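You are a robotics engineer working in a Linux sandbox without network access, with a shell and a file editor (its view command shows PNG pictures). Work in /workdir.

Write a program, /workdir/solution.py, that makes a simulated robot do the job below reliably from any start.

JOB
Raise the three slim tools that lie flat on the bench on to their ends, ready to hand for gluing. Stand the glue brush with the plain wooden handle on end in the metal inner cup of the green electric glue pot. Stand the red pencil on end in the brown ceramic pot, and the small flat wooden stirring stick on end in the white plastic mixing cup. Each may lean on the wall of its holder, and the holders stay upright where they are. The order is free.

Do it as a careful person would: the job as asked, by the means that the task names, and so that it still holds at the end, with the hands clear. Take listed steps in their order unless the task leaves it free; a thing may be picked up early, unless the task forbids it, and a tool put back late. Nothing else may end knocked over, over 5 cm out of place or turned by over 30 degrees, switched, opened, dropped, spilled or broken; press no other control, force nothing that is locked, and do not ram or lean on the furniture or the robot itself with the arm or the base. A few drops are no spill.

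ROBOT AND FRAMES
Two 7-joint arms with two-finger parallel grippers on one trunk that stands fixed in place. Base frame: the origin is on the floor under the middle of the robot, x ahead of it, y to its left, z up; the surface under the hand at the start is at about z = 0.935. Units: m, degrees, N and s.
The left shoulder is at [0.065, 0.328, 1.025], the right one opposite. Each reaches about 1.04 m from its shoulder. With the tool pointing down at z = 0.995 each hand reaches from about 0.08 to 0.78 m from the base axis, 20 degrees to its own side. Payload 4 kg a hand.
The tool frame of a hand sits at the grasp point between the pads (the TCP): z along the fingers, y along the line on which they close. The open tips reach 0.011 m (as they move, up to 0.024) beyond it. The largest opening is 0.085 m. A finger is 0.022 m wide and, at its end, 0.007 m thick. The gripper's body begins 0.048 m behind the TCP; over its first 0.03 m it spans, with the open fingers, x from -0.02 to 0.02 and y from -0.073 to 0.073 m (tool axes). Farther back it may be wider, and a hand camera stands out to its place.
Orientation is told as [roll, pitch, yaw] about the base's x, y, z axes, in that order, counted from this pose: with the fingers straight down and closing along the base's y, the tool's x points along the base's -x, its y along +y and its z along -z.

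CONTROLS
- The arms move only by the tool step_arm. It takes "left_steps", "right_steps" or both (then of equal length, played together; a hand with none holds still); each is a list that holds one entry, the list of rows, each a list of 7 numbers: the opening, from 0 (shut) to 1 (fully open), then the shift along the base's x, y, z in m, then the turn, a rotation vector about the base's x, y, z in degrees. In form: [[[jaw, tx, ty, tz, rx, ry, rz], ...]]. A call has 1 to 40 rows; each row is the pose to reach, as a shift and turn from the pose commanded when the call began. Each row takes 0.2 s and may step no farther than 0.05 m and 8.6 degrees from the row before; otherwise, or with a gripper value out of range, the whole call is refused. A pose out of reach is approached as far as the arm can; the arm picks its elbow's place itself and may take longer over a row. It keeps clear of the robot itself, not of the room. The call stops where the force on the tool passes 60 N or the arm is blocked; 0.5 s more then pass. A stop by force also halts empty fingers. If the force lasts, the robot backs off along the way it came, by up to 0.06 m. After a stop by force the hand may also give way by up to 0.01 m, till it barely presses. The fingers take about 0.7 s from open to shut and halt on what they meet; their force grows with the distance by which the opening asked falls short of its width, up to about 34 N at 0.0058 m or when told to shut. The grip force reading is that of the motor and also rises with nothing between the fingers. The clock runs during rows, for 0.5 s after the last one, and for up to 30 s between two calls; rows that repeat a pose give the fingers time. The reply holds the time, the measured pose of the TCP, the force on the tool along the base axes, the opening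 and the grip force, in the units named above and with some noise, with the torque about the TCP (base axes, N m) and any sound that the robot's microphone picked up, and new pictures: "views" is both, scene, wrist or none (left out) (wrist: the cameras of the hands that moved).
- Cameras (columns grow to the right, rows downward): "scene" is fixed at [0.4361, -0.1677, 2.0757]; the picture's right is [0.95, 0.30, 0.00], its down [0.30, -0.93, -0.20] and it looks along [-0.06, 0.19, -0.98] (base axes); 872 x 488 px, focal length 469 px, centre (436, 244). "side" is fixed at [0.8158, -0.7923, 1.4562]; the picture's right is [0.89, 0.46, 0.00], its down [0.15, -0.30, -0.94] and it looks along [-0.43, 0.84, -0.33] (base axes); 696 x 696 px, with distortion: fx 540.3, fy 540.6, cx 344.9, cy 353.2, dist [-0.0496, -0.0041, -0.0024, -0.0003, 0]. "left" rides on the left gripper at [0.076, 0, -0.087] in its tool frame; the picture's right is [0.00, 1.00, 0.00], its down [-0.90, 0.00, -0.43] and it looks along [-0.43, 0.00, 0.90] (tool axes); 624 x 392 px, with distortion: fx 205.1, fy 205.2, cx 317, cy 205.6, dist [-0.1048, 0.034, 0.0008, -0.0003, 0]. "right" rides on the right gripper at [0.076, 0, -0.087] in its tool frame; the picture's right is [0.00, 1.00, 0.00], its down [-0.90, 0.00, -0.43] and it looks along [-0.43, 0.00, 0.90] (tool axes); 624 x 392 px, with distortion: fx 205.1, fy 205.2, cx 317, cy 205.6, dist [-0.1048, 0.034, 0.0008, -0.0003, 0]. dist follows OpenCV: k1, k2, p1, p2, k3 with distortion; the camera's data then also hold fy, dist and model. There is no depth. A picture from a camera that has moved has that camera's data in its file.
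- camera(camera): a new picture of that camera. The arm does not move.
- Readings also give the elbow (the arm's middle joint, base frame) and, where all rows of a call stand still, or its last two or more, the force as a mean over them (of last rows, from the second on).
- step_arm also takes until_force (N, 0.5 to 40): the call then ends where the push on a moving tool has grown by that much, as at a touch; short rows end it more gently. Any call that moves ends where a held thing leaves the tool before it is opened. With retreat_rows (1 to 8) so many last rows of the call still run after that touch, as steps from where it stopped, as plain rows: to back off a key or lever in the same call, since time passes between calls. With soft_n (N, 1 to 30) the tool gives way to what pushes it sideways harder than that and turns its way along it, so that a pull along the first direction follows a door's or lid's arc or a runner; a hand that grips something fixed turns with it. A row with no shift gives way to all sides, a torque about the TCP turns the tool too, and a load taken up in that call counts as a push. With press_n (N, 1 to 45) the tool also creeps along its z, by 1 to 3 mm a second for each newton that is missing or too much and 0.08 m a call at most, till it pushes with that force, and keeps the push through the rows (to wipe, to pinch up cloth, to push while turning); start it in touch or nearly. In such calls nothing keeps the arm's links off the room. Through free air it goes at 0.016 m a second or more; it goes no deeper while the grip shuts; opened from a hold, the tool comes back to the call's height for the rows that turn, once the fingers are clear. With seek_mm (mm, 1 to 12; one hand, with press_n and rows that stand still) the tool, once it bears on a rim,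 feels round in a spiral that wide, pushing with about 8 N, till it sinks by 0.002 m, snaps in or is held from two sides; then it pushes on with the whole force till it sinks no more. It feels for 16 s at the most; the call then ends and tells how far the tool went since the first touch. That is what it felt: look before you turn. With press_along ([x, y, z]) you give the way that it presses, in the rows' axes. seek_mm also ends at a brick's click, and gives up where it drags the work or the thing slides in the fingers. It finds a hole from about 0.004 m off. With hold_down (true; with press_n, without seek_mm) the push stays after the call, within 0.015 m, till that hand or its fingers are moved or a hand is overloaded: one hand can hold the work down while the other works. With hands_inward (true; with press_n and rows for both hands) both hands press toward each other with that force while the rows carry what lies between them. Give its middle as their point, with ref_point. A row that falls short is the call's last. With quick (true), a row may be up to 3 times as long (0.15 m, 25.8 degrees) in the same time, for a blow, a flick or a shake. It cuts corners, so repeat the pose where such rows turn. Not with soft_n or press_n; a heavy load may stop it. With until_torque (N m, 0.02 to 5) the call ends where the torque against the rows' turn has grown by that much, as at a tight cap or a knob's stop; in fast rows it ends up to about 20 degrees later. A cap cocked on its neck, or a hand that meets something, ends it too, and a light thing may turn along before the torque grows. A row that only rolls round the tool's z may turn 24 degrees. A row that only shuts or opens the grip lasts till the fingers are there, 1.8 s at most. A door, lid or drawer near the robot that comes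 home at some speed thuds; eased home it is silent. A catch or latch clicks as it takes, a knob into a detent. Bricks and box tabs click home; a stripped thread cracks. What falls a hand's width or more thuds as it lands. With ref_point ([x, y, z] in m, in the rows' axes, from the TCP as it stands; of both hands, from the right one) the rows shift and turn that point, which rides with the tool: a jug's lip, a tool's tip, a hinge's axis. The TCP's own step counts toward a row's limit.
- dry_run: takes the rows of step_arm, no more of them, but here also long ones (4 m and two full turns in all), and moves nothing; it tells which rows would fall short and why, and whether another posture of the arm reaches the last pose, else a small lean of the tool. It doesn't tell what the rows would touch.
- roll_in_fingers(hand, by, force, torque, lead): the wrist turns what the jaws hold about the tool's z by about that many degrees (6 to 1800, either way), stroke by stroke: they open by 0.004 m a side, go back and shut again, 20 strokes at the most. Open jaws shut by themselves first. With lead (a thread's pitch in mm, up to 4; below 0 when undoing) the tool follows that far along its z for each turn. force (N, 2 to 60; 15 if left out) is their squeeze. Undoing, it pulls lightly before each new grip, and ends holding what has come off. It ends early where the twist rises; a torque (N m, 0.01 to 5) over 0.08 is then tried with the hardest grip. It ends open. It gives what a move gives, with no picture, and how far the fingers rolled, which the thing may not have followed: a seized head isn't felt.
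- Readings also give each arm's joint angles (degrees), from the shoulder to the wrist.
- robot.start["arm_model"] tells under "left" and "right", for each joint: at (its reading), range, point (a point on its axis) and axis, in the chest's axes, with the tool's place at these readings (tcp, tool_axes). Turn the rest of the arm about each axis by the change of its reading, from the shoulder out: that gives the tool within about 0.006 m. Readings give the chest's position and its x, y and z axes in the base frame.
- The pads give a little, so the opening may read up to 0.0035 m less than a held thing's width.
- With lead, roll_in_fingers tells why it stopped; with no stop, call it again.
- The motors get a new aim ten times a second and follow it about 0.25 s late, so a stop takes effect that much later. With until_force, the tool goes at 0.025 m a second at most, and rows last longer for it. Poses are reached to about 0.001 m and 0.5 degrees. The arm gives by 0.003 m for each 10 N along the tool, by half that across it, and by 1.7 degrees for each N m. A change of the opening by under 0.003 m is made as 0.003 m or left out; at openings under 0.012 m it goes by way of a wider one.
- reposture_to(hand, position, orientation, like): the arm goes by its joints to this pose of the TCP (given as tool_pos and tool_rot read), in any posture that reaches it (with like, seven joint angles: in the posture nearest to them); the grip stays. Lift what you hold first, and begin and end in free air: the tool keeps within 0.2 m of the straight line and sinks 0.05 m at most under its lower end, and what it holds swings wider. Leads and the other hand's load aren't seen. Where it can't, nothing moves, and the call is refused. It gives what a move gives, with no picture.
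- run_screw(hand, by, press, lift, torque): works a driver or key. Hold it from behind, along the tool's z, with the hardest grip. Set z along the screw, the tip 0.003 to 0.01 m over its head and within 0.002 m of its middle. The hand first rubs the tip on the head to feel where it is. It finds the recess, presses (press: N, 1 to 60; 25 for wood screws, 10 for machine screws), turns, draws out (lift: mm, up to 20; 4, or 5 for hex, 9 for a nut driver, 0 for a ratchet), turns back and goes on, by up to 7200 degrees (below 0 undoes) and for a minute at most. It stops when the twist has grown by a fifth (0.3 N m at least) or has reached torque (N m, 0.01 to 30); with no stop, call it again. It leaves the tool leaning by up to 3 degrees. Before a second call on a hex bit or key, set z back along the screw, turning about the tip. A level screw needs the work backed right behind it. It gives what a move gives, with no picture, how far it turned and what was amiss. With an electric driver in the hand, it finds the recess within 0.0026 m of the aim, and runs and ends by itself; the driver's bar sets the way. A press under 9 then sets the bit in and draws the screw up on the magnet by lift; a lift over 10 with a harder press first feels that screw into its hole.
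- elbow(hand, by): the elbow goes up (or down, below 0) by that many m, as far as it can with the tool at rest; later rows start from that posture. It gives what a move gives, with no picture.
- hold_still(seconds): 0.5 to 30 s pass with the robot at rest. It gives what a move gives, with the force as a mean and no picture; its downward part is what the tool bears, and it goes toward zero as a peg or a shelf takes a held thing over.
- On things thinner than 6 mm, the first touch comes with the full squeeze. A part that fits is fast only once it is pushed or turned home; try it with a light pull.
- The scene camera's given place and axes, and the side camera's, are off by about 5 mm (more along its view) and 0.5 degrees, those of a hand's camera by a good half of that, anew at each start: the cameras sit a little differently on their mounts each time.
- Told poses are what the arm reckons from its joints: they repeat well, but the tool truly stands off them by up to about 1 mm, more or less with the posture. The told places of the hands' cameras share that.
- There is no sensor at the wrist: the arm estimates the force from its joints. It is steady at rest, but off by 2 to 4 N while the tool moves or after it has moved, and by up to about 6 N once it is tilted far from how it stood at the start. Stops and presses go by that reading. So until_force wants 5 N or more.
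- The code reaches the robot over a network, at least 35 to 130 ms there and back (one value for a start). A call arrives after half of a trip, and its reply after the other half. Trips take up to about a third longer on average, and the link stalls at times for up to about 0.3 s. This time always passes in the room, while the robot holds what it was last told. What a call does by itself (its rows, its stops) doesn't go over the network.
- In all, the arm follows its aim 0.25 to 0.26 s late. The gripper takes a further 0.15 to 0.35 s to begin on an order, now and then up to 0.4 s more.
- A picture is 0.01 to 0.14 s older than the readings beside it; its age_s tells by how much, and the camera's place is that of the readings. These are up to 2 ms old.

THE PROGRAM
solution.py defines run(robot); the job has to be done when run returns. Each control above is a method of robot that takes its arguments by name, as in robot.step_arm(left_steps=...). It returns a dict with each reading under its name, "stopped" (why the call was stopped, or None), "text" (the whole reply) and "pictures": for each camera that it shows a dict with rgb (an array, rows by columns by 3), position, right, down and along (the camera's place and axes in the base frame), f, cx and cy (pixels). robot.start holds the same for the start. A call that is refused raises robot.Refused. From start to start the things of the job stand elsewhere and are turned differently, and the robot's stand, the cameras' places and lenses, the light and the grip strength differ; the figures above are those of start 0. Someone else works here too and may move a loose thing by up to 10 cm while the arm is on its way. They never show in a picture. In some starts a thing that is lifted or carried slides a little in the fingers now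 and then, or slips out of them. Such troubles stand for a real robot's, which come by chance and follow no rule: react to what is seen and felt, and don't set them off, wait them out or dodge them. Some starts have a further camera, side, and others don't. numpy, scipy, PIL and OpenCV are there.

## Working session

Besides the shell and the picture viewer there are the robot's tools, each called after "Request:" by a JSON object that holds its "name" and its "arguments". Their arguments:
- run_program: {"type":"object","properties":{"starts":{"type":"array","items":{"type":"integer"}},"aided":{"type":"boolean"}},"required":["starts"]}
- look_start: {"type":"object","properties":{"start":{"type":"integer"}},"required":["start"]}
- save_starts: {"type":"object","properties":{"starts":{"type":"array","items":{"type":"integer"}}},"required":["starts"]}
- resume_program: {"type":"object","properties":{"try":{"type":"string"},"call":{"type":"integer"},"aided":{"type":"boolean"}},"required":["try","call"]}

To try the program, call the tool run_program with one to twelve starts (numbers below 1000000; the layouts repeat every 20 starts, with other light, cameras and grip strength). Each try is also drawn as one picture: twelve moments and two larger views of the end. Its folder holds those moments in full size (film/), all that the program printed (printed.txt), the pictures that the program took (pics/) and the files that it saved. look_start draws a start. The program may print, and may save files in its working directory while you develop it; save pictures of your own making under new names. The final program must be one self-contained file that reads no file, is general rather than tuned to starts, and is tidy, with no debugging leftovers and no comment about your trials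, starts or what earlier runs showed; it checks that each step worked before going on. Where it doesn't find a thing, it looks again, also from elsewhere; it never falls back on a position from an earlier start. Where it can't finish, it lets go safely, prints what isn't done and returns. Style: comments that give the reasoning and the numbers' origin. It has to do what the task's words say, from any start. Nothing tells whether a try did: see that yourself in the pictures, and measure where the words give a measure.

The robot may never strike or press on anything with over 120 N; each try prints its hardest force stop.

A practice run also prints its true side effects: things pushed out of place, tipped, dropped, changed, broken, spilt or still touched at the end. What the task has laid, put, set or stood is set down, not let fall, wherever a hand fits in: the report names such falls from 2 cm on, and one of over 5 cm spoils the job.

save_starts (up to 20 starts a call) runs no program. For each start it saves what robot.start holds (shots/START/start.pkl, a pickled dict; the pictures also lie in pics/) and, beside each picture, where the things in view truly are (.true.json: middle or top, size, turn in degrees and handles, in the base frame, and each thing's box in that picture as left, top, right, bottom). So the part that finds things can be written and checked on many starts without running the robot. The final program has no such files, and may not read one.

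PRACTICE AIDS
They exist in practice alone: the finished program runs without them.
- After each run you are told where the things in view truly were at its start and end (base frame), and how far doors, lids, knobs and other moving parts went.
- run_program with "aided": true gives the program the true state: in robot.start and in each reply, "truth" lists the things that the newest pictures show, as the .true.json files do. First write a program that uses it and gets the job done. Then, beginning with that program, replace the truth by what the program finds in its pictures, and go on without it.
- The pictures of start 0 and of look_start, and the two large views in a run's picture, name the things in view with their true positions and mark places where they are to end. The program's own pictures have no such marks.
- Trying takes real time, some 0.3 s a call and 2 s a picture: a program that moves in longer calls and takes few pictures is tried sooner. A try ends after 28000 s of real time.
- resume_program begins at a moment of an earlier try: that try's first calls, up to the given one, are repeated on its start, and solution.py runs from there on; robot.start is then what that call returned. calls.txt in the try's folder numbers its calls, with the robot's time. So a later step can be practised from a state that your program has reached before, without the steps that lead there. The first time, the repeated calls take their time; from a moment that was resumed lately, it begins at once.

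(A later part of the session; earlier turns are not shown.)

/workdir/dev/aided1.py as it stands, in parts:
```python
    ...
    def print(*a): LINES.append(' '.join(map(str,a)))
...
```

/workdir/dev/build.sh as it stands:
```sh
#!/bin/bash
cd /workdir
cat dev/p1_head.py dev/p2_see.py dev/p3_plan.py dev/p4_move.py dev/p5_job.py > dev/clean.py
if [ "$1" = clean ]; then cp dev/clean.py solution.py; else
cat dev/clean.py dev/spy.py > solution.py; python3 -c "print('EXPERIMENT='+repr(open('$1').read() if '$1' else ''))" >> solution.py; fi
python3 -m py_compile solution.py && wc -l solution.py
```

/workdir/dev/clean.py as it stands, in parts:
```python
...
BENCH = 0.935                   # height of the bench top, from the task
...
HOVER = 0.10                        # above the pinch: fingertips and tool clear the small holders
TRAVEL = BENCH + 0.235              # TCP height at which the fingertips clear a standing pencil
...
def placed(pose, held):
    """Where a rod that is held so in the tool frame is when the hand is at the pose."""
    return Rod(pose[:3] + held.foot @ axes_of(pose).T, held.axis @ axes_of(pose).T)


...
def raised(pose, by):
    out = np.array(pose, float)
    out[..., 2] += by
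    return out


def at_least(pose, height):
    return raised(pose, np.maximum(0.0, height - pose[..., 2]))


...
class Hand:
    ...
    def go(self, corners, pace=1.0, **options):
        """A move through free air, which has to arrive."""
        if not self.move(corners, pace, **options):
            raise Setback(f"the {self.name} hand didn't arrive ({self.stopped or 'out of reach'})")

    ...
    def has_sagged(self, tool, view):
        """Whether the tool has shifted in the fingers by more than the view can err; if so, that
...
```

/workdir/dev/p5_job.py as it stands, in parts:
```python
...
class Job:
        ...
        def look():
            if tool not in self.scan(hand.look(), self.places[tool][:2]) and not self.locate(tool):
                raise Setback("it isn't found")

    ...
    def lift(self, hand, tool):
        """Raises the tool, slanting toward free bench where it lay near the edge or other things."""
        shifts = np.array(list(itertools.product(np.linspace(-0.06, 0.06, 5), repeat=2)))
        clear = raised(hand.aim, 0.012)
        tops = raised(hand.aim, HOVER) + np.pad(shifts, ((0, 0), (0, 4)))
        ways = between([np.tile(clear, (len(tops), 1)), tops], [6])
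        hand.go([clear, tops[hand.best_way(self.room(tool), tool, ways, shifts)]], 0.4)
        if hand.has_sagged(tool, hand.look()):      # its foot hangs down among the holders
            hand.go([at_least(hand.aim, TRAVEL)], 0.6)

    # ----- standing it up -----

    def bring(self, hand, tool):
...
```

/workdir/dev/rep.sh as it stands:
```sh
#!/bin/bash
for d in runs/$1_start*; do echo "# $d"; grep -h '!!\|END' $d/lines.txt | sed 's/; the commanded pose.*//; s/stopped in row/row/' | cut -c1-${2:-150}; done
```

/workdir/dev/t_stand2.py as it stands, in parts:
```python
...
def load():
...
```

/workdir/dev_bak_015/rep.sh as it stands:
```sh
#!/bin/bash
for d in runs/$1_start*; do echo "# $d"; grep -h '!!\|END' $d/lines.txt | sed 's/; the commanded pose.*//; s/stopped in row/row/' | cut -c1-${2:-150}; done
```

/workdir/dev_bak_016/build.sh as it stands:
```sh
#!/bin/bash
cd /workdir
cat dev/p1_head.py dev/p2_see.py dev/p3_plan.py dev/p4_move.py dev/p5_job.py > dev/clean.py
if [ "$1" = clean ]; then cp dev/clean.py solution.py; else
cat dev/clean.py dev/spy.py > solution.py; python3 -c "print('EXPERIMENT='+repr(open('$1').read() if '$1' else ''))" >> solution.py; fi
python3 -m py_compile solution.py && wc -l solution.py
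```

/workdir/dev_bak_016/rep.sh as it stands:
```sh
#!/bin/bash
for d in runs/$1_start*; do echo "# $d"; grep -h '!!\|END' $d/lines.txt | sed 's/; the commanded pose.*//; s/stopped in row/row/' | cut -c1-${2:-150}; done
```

```bash
cd /workdir; bash dev/rep.sh 017 190; cat runs/017_start36/lines.txt | cut -c1-170 | head -90
```

```text
# runs/017_start32
  45.2 !!X tilt glue brush 15.0 by 10 slide 0.0
  54.0    gauge 7 fetch/lift/lift slant 26 (from 15) foot moved 27 bias -3 err [5. 0. 2.]  !!SAG
  94.2 !!TOOL SHIFT stirring stick [0.341, -0.009, 0.938] [0.418, 0.014, 0.938] -43.0 -44.0
 117.8 !!X tilt stirring stick 30.0 by 0 slide 0.0
 129.8 !!PRINT Setback with the stirring stick: X forced.
 171.8 !!X tilt pencil 30.0 by 0 slide 0.008
 229.5 !!X tilt stirring stick 30.0 by 10 slide 0.008
 238.6    gauge 42 fetch/lift/lift slant 30 (from 30) foot moved 0 bias -3 err [ -1.   2. -14.] !!GAUGE 
 242.6    gauge 43 stand/bring/bring slant 41 (from 30) foot moved 24 bias -3 err [-4.  1. -9.]  !!SAG
 251.6 !!STOP stand row 25 (right hand): the force on the tool changed by as much as was asked
 272.0 END cpu 32 [('glue brush', 9), ('stirring stick', 125), ('pencil', 103)]
# runs/017_start36
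  52.3 !!TOOL SHIFT glue brush [0.25, 0.233, 0.943] [0.315, 0.298, 0.943] -90.0 87.0
  71.7 !!X tilt glue brush 15.0 by 0 slide 0.0
  85.9 !!PRINT Setback with the glue brush: X forced.
 130.0 !!X tilt stirring stick 15.0 by 0 slide 0.0
 186.6 !!X tilt pencil 15.0 by 10 slide 0.0
 195.9    gauge 28 fetch/lift/lift slant 15 (from 15) foot moved 0 bias 2 err [ -0.   2. -14.] !!GAUGE 
 199.5    gauge 29 stand/bring/bring slant 26 (from 15) foot moved 28 bias 2 err [-4.  2. -3.]  !!SAG
 292.6 !!X tilt glue brush 15.0 by 0 slide 0.008
 300.8    gauge 54 fetch/lift/lift slant 15 (from 15) foot moved 9 bias -3 err [ 5. -1.  0.]  !!SAG
 302.8 !!STOP fetch/lift/lift row 7 (left hand): the held thing left the tool
 302.8 !!PRINT Setback with the glue brush: the left hand didn't arrive (row 7 (left hand): the held thing left the tool
 305.1 !!TOOL SHIFT glue brush [0.122, 0.429, 0.866] [-0.007, 0.445, 0.748] 130.0 80.0
 345.1 !!PRINT Setback with the glue brush: it isn't found.
 385.2 !!PRINT Setback with the glue brush: it isn't found.
 426.2 !!PRINT Setback with the glue brush: it isn't found.
 463.8 !!PRINT Setback with the glue brush: it isn't found.
 502.3 !!PRINT Setback with the glue brush: it isn't found.
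 540.6 !!PRINT Setback with the glue brush: it isn't found.
 545.4 !!PRINT Not done: the glue brush isn't seen standing in the glue pot.
 545.4 END cpu 74 [('glue brush', 89), ('stirring stick', 102), ('pencil', 97)]
# runs/017_start38
  48.6 !!X tilt glue brush 30.0 by 0 slide 0.0
  86.2 !!REFUSED reposture_to fetch/hover it found no way there; nothing moved
  86.2 !!REFUSED reposture_to fetch/hover it found no way there; nothing moved
 105.3 !!X tilt stirring stick 30.0 by 18 slide 0.0
 114.9 !!TOOL SHIFT stirring stick [0.332, 0.086, 0.938] [0.374, 0.086, 0.938] -148.0 -147.0
 114.9 !!STOP fetch/lift/lift row 9 (right hand): the held thing left the tool
 114.9 !!PRINT Setback with the stirring stick: the right hand didn't arrive (row 9 (right hand): the held thing left the tool
 142.7 !!X tilt pencil 15.0 by 10 slide 0.008
 150.7 !!STOP fetch/lift/lift row 6 (right hand): the held thing left the tool
 150.7 !!PRINT Setback with the pencil: the right hand didn't arrive (row 6 (right hand): the held thing left the tool
 197.2 !!X tilt stirring stick 15.0 by 26 slide 0.0
 208.0    gauge 28 fetch/lift/lift slant 31 (from 15) foot moved 39 bias 1 err [ 11.   0. -11.] !!GAUGE !!SAG
 214.5    gauge 29 stand/bring/bring slant 41 (from 15) foot moved 63 bias 1 err [ 4.  0. -2.]  !!SAG
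 267.3 !!X tilt pencil 0.0 by 18 slide 0.0
 277.1    gauge 41 fetch/lift/lift slant 17 (from -0) foot moved 43 bias 0 err [-2.  1. -5.]  !!SAG
 309.9 END cpu 32 [('glue brush', 13), ('stirring stick', 98), ('pencil', 119)]
# runs/017_start40
  51.6 !!X tilt glue brush 15.0 by 10 slide 0.008
  60.5    gauge 7 fetch/lift/lift slant 27 (from 15) foot moved 32 bias -3 err [ 2. -1. -0.]  !!SAG
  68.4 !!PRINT Setback with the glue brush: X forced.
 112.2 !!X tilt stirring stick 30.0 by 10 slide 0.0
 121.3    gauge 13 fetch/lift/lift slant 30 (from 30) foot moved 0 bias 3 err [  7.  -1. -10.] !!GAUGE 
 126.5    gauge 14 stand/bring/bring slant 40 (from 30) foot moved 24 bias 3 err [ 0.  1. -3.]  !!SAG
 174.1 !!X tilt pencil 0.0 by 10 slide 0.008
 181.5 !!STOP fetch/lift/lift row 3 (right hand): the held thing left the tool
 181.5 !!PRINT Setback with the pencil: the right hand didn't arrive (row 3 (right hand): the held thing left the tool
 188.9 !!REACH make_way right hand out of reach, approached as far as the arm can: row 5 (row 5: joint 6 at its end (1 is at the shoulder); short by 0.006 m and 0.0 degrees)
 188.9 !!SHORT make_way [ 0.458 -0.169  1.191 32.466  9.8    0.197] [ 0.458 -0.169  1.23  32.466  9.9    0.197] [-146.3  -27.1 -150.8   47.1   -9.8  117.6 -157.7]
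 227.2 !!X tilt glue brush 15.0 by 10 slide 0.0
 236.1    gauge 33 fetch/lift/lift slant 26 (from 15) foot moved 30 bias -2 err [ 1. -1. -0.]  !!SAG
 295.0 !!X tilt pencil 15.0 by 10 slide 0.0
 303.7    gauge 45 fetch/lift/lift slant 26 (from 15) foot moved 25 bias 3 err [ 5. -1.  1.]  !!SAG
 310.5 !!PRINT Setback with the pencil: X forced.
 367.7 !!X tilt pencil 15.0 by 10 slide 0.0
 376.4    gauge 57 fetch/lift/lift slant 26 (from 15) foot moved 28 bias 3 err [ 6. -2.  2.]  !!SAG
 403.1 END cpu 40 [('glue brush', 12), ('stirring stick', 99), ('pencil', 65)]
# runs/017_start42
  49.1 !!X tilt glue brush 0.0 by 0 slide 0.0
 114.7 !!X tilt stirring stick 15.0 by 10 slide 0.0
 123.5    gauge 18 fetch/lift/lift slant 24 (from 15) foot moved 18 bias 1 err [-0.  1. -3.]  !!SAG
 177.0 !!X tilt pencil 15.0 by 10 slide 0.0
 185.9    gauge 30 fetch/lift/lift slant 25 (from 15) foot moved 23 bias -2 err [ 3.  1. -1.]  !!SAG
 221.3 END cpu 20 [('glue brush', 9), ('stirring stick', 125), ('pencil', 101)]
# runs/017_start43
  45.3 !!X tilt glue brush 15.0 by 0 slide 0.008
  53.6    gauge 7 fetch/lift/lift slant 16 (from 15) foot moved 9 bias -3 err [-2. -1.  0.]  !!SAG
  61.5 !!PRINT Setback with the glue brush: X forced.
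 107.5 !!X tilt stirring stick 30.0 by 10 slide 0.0
 116.6    gauge 13 fetch/lift/lift slant 41 (from 30) foot moved 22 bias 0 err [-1. -1. -2.]  !!SAG
 180.6 !!X tilt pencil 0.0 by 18 slide 0.0
 190.7    gauge 28 fetch/lift/lift slant 20 (from -0) foot moved 51 bias 0 err [4. 0. 1.]  !!SAG
 241.4 !!X tilt glue brush 15.0 by 18 slide 0.008
 251.2    gauge 42 fetch/lift/lift slant 33 (from 15) foot moved 55 bias -1 err [-4.  0. -6.]  !!SAG
 289.0 END cpu 30 [('glue brush', 42), ('stirring stick', 97), ('pencil', 98)]
   0.0 == glue brush
   5.7  reposture survey/make_way left [-105.0, 28.0, -119.0, 85.0, 26.0, 108.0, -135.0]
  11.3  reposture survey/make_way right [-105.0, 28.0, -119.0, 85.0, 26.0, 108.0, -135.0]
  11.3    match 0 survey/overview/find glue pot 0.86 [0.676 0.146] err 4
  11.3    match 0 survey/overview/find glue pot 0.00 [ 0.692 -0.301] err 451
  11.3    match 0 survey/overview/find mixing cup 0.97 [0.361 0.008] err 6
  11.3    match 0 survey/overview/find mixing cup 0.14 [ 0.374 -0.235] err 249
  11.3    match 0 survey/overview/find brown pot 0.27 [0.168 0.256] err 521
  11.3    match 0 survey/overview/find brown pot 1.00 [ 0.38  -0.229] err 10
  11.3    match 0 survey/overview/find glue brush 0.97 [  0.25    0.228 179.889] err 5
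  11.3    match 0 survey/overview/find glue brush 0.57 [ 0.2   -0.07  -0.406] err 307
  11.3    match 0 survey/overview/find stirring stick 0.22 [ 0.292  0.442 75.452] err 508
  11.3    match 0 survey/overview/find stirring stick 0.94 [ 0.235 -0.071  1.727] err 9
  11.3    match 0 survey/overview/find pencil 0.22 [ 0.296  0.435 74.943] err 664
  11.3    match 0 survey/overview/find pencil 0.52 [ 0.246 -0.272 73.857] err 46
  17.8    match 1 survey/locate/scan/find glue pot 0.44 [0.67  0.152] err 6
  17.8    match 1 survey/locate/scan/find pencil 0.24 [  0.431   0.044 163.91 ] err 321
  21.0    match 2 survey/locate/scan/find mixing cup 0.98 [0.362 0.017] err 4
  21.0    match 2 survey/locate/scan/find brown pot 0.88 [ 0.38  -0.213] err 6
  21.0    match 2 survey/locate/scan/find glue brush 0.37 [ 0.163  0.123 12.69 ] err 141
  21.0    match 2 survey/locate/scan/find stirring stick 0.87 [ 0.239 -0.06   2.34 ] err 3
  21.0    match 2 survey/locate/scan/find pencil 0.61 [ 0.269 -0.191 76.13 ] err 38
  28.3    match 3 survey/locate/scan/find mixing cup 0.65 [0.361 0.014] err 2
  28.3    match 3 survey/locate/scan/find brown pot 1.00 [ 0.381 -0.219] err 1
  28.3    match 3 survey/locate/scan/find stirring stick 0.90 [ 0.236 -0.063  2.677] err 3
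  28.3    match 3 survey/locate/scan/find pencil 1.00 [ 0.26  -0.224 73.366] err 4
  43.1  reposture fetch/hover left [75.0, -28.0, 61.0, 85.0, 26.0, 108.0, 45.0]
  46.3  plan glue brush left (False, 15, 0.04) [20.0, -30.0, -16.0, 124.0, 0.0, 72.0, -35.0] [('left', 17, np.float64(28.3)), ('right', 1, np.float64(59.6))]
  46.3    match 4 fetch/scan/find mixing cup 0.21 [0.366 0.017] err 4
  46.3    match 4 fetch/scan/find glue brush 0.93 [  0.255   0.234 179.768] err 5
  52.3 !!TOOL SHIFT glue brush [0.25, 0.233, 0.943] [0.315, 0.298, 0.943] -90.0 87.0
  52.3    match 5 fetch/still_there glue brush 0.33 [ 0.184  0.176 78.08 ] err 179
  57.2    match 6 fetch/scan/find mixing cup 0.21 [0.364 0.015] err 2
  57.2    match 6 fetch/scan/find glue brush 0.95 [  0.319   0.298 177.501] err 4
  61.0  plan glue brush left (False, 15, 0.04) [22.0, -25.0, 6.0, 123.0, 7.0, 67.0, -16.0] [('left', 18, np.float64(25.8)), ('right', 0, -1)]
  61.0    match 7 fetch/scan/find glue brush 0.98 [  0.319   0.3   177.298] err 4
  67.0    match 8 fetch/still_there glue brush 0.87 [  0.319   0.3   177.137] err 4
  71.7    gauge 9 fetch/pinch slant 15 (from 15) foot moved 0 bias -3 err [ 3. -1.  1.]  
  71.7 !!X tilt glue brush 15.0 by 0 slide 0.0
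  79.5    gauge 10 fetch/lift/lift slant 15 (from 15) foot moved 0 bias -3 err [ 3. -0.  0.]  
  79.5  fetched
  85.9    gauge 11 stand/bring/bring slant 15 (from 15) foot moved 0 bias -3 err [-2.  1. -2.]  
  85.9    match 11 stand/bring/bring/find glue pot 0.69 [0.671 0.149] err 4
  85.9 !!PRINT Setback with the glue brush: X forced.
 104.7 == stirring stick
 109.9  reposture survey/make_way left [75.0, -28.0, 61.0, 85.0, 26.0, 108.0, 45.0]
 109.9    match 12 survey/overview/find glue pot 0.86 [0.676 0.146] err 4
 109.9    match 12 survey/overview/find glue pot 0.00 [ 0.692 -0.301] err 451
 109.9    match 12 survey/overview/find mixing cup 0.97 [0.361 0.008] err 6
 109.9    match 12 survey/overview/find mixing cup 0.09 [ 0.18  -0.286] err 351
 109.9    match 12 survey/overview/find brown pot 0.24 [0.357 0.019] err 239
 109.9    match 12 survey/overview/find brown pot 1.00 [ 0.38  -0.229] err 10
 109.9    match 12 survey/overview/find glue brush 0.35 [  0.148   0.453 100.479] err 157
 109.9    match 12 survey/overview/find glue brush 0.56 [ 0.201 -0.07  -0.272] err 479
 109.9    match 12 survey/overview/find stirring stick 0.22 [ 0.29   0.443 75.319] err 508
 109.9    match 12 survey/overview/find stirring stick 0.93 [ 0.235 -0.071  1.645] err 9
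 109.9    match 12 survey/overview/find pencil 0.22 [ 0.294  0.435 74.994] err 664
 109.9    match 12 survey/overview/find pencil 0.52 [ 0.243 -0.281 73.795] err 56
 118.9  plan stirring stick left (True, 15, 0.06) [71.0, 14.0, -19.0, 90.0, 20.0, 78.0, -96.0] [('left', 9, np.float64(29.5)), ('right', 4, np.float64(44.4))]
 118.9    match 13 fetch/scan/find mixing cup 0.07 [ 0.351 -0.075] err 90
 118.9    match 13 fetch/scan/find brown pot 0.40 [ 0.331 -0.165] err 74
 118.9    match 13 fetch/scan/find glue brush 0.50 [ 0.218 -0.064  3.25 ] err 470
 118.9    match 13 fetch/scan/find stirring stick 0.89 [ 0.243 -0.062  2.46 ] err 4
 118.9    match 13 fetch/scan/find pencil 1.00 [ 0.263 -0.222 73.361] err 7
 125.3    match 14 fetch/still_there stirring stick 0.83 [ 0.241 -0.062  2.429] err 3
 130.0    gauge 15 fetch/pinch slant 15 (from 15) foot moved 0 bias 0 err [4. 0. 1.]  
 130.0 !!X tilt stirring stick 15.0 by 0 slide 0.0
 138.2    gauge 16 fetch/lift/lift slant 15 (from 15) foot moved 0 bias 0 err [3. 0. 1.]  
 138.2  fetched
 142.6    gauge 17 stand/bring/bring slant 15 (from 15) foot moved 0 bias 0 err [ 4.  0. -4.]  
 142.6    match 17 stand/bring/bring/find mixing cup 0.87 [0.362 0.018] err 4
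 142.6    match 18 stand/glimpse mixing cup 0.63 [0.361 0.008] err 7
 145.1    gauge 19 stand slant 15 (from 15) foot moved 0 bias 0 err [ 4.  1. -4.]  
 145.1    match 20 stand/glimpse mixing cup 0.57 [0.361 0.008] err 7
 151.0    match 21 stand/glimpse mixing cup 0.80 [0.361 0.008] err 6
 155.0  stood None
 155.0    standing 22 stirring stick 1.00 two -1.00 true 102 [0.939, 1.097]
 158.1    standing 23 stirring stick 1.00 two 1.00 true 102 [0.939, 1.097]
 158.1 == pencil
 166.0  reposture survey/make_way left [75.0, -28.0, 61.0, 85.0, 26.0, 108.0, -135.0]
 166.0    match 24 survey/overview/find glue pot 0.87 [0.676 0.146] err 4
 166.0    match 24 survey/overview/find glue pot 0.00 [ 0.692 -0.301] err 451
 166.0    match 24 survey/overview/find mixing cup 0.81 [0.361 0.008] err 6
 166.0    match 24 survey/overview/find mixing cup 0.10 [ 0.18  -0.285] err 351
 166.0    match 24 survey/overview/find brown pot 0.26 [0.352 0.014] err 235
 166.0    match 24 survey/overview/find brown pot 1.00 [ 0.38  -0.229] err 10
 166.0    match 24 survey/overview/find glue brush 0.35 [  0.148   0.453 100.517] err 158
 166.0    match 24 survey/overview/find glue brush 0.32 [ 0.187 -0.231 44.328] err 639
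 166.0    match 24 survey/overview/find pencil 0.22 [ 0.294  0.435 74.994] err 664
 166.0    match 24 survey/overview/find pencil 0.52 [ 0.245 -0.275 73.651] err 49
```

View /workdir/runs/017_start36/film.png

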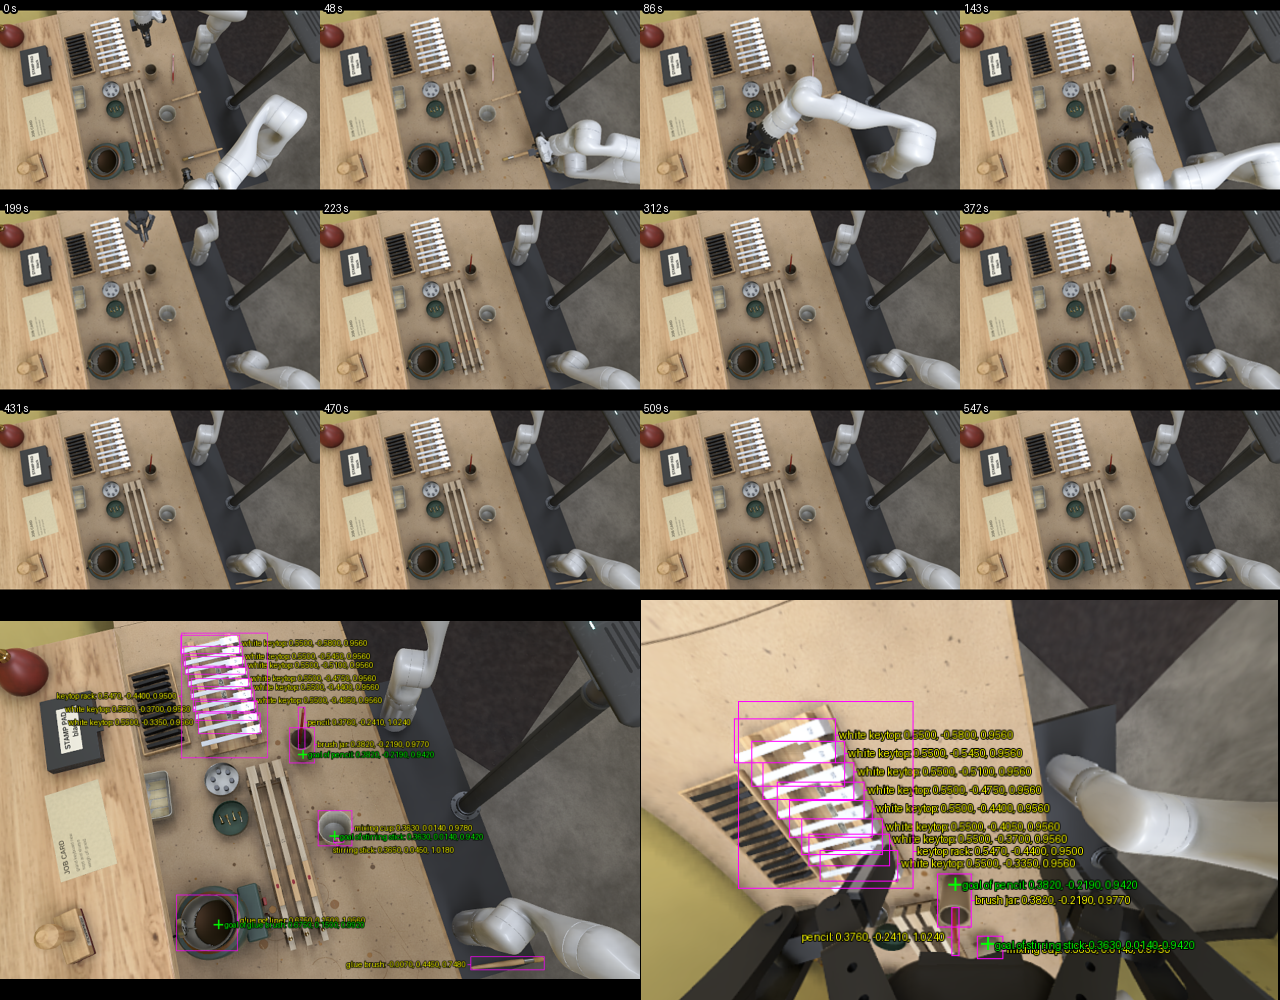

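```bash
cd /workdir; cat runs/017_start36/lines.txt | cut -c1-200 | awk '$1>220 && $1<310' | grep -v 'overview' | grep -i 'brush\|plan\|==\|!!\|repost' ; python3 - <<'E'
import pickle,numpy as np
L=pickle.load(open('runs/017_start36/log.pkl','rb'))
np.set_printoptions(precision=3,suppress=True,linewidth=200)
for i,l in enumerate(L):
    if 9<=i<=13 or 44<=i<=57:
        t=l[6].get('glue brush'); print(i,l[0],l[2],l[3],t and (t['centre'],t['yaw'],t['tilt']))
E
```

```text
 221.4  reposture make_way right [-105.0, 28.0, -119.0, 85.0, 26.0, 108.0, -135.0]
 221.4 == glue brush
 227.9    standing 39 glue brush 0.33 two -1.00 true 90 [0.931, 0.955]
 229.8    standing 40 glue brush 0.17 two 0.17 true 90 [0.931, 0.955]
 231.4    standing 41 glue brush 0.17 two 0.17 true 90 [0.931, 0.955]
 233.3    standing 42 glue brush 0.30 two 0.30 true 90 [0.931, 0.955]
 235.6    standing 43 glue brush 0.71 two 0.30 true 90 [0.931, 0.955]
 238.7    match 44 locate/scan/find glue brush 0.33 [  0.427   0.423 195.331] err 133
 246.3    match 45 locate/scan/find glue brush 0.32 [ 0.365  0.047 87.226] err 359
 249.5    match 46 locate/scan/find glue brush 0.32 [ 0.155 -0.346 36.838] err 758
 253.6    match 47 locate/scan/find glue brush 0.21 [  0.43   -0.463 157.675] err 872
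 257.2    match 48 locate/scan/find glue brush 0.37 [  0.371  -0.019 265.789] err 425
 264.2    match 49 locate/scan/find glue brush 0.33 [  0.326   0.049 173.481] err 351
 267.4    match 50 locate/scan/find glue brush 0.98 [  0.294   0.402 176.546] err 4
 279.1  reposture fetch/hover left [-105.0, 28.0, -119.0, 85.0, 26.0, 108.0, -45.0]
 281.9  plan glue brush left (False, 15, 0.055) [-110.0, 50.0, -148.0, 123.0, 34.0, 90.0, -39.0] [('left', 11, np.float64(39.1)), ('right', 0, -1)]
 281.9    match 51 fetch/scan/find glue brush 0.97 [  0.3     0.4   176.439] err 4
 287.9    match 52 fetch/still_there glue brush 0.80 [  0.299   0.401 175.994] err 4
 292.6 !!X tilt glue brush 15.0 by 0 slide 0.008
 300.8    gauge 54 fetch/lift/lift slant 15 (from 15) foot moved 9 bias -3 err [ 5. -1.  0.]  !!SAG
 302.8 !!STOP fetch/lift/lift stopped in row 7 (left hand): the held thing left the tool; the commanded pose is now the measured one
 302.8 !!PRINT Setback with the glue brush: the left hand didn't arrive (stopped in row 7 (left hand): the held thing left the tool; the commanded pose is now the measured one).
 305.1 !!TOOL SHIFT glue brush [0.122, 0.429, 0.866] [-0.007, 0.445, 0.748] 130.0 80.0
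9 fetch/pinch left [  0.272   0.302   0.961 176.7    14.9     0.   ] ([0.315, 0.299, 0.943], 87.0, 90)
10 fetch/lift/lift left [  0.243   0.302   1.062 176.7    14.9     0.   ] ([0.286, 0.299, 1.043], 86.0, 90)
11 stand/bring/bring left [  0.6     0.132   1.27   17.078 -44.001   0.288] ([0.593, 0.129, 1.218], -114.0, 29)
12 survey/overview/scene None None ([0.296, 0.399, 0.943], 86.0, 90)
13 fetch left [   0.169   -0.066    1.062 -177.351   14.7      0.193] ([0.296, 0.399, 0.943], 86.0, 90)
44 locate/look_at left [  0.405   0.139   1.202 -53.9     0.     -0.2  ] ([0.296, 0.399, 0.943], 86.0, 90)
45 locate/look_at right [  0.292  -0.016   1.203 153.997   0.3     0.5  ] ([0.296, 0.399, 0.943], 86.0, 90)
46 locate/look_at right [  0.292  -0.267   1.203 153.899   0.2     0.2  ] ([0.296, 0.399, 0.943], 86.0, 90)
47 locate/look_at right [ 0.291 -0.377  1.203 73.7    0.1    0.   ] ([0.296, 0.399, 0.943], 86.0, 90)
48 locate/look_at right [ 0.291 -0.076  1.203 73.8    0.2    0.   ] ([0.296, 0.399, 0.943], 86.0, 90)
49 locate/look_at left [  0.291   0.026   1.202 -73.899   0.4    -0.1  ] ([0.296, 0.399, 0.943], 86.0, 90)
50 locate/look_at left [  0.314   0.339   1.203 -54.1    -0.1    -0.1  ] ([0.296, 0.399, 0.943], 86.0, 90)
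51 fetch left [  0.233   0.405   1.062 176.374  14.9     0.097] ([0.296, 0.399, 0.943], 86.0, 90)
52 fetch/still_there left [  0.239   0.404   0.981 176.374  14.9     0.097] ([0.296, 0.399, 0.943], 86.0, 90)
53 fetch/pinch left [  0.239   0.405   0.961 175.874  14.9     0.097] ([0.296, 0.4, 0.943], 85.0, 90)
54 fetch/lift/lift left [  0.261   0.436   1.062 175.874  14.8     0.097] ([0.326, 0.43, 1.042], 84.0, 90)
55 overview/scene None None ([-0.007, 0.445, 0.748], 80.0, 89)
56 survey/overview/scene None None ([-0.007, 0.445, 0.748], 80.0, 89)
57 locate/look_at left [   0.341    0.125    1.204 -104.       0.      -0.1  ] ([-0.007, 0.445, 0.748], 80.0, 89)
```

```bash
cd /workdir; cat dev/ed.py; python3 - <<'E'
import sys; sys.path.insert(0,'dev')
p='dev/p5_job.py'; s=open(p).read()
old='''        if hand.has_sagged(tool, hand.look()):      # its foot hangs down among the holders
            hand.go([at_least(hand.aim, TRAVEL)], 0.6)
'''
new='''        if hand.has_sagged(tool, hand.look()):
            # Its foot has to come up from among the holders. From here a sag shows a third too small.
            drop = BENCH + HOVER - placed(hand.pose, hand.held).foot[2]
            hand.go([raised(hand.aim, 1.5 * max(drop, 0.0))], 0.6)
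'''
assert old in s; open(p,'w').write(s.replace(old,new))
E
bash dev/build.sh
```

```text
def edit(f,*pairs):
    s=open(f).read()
    for a,b in pairs:
        assert s.count(a)==1,(s.count(a),a)
        s=s.replace(a,b)
    open(f,'w').write(s)
def between(f,a,b,new):
    s=open(f).read(); i=s.index(a); j=s.index(b,i) if b else len(s)
    open(f,'w').write(s[:i]+new+s[j:])
1311 solution.py
```

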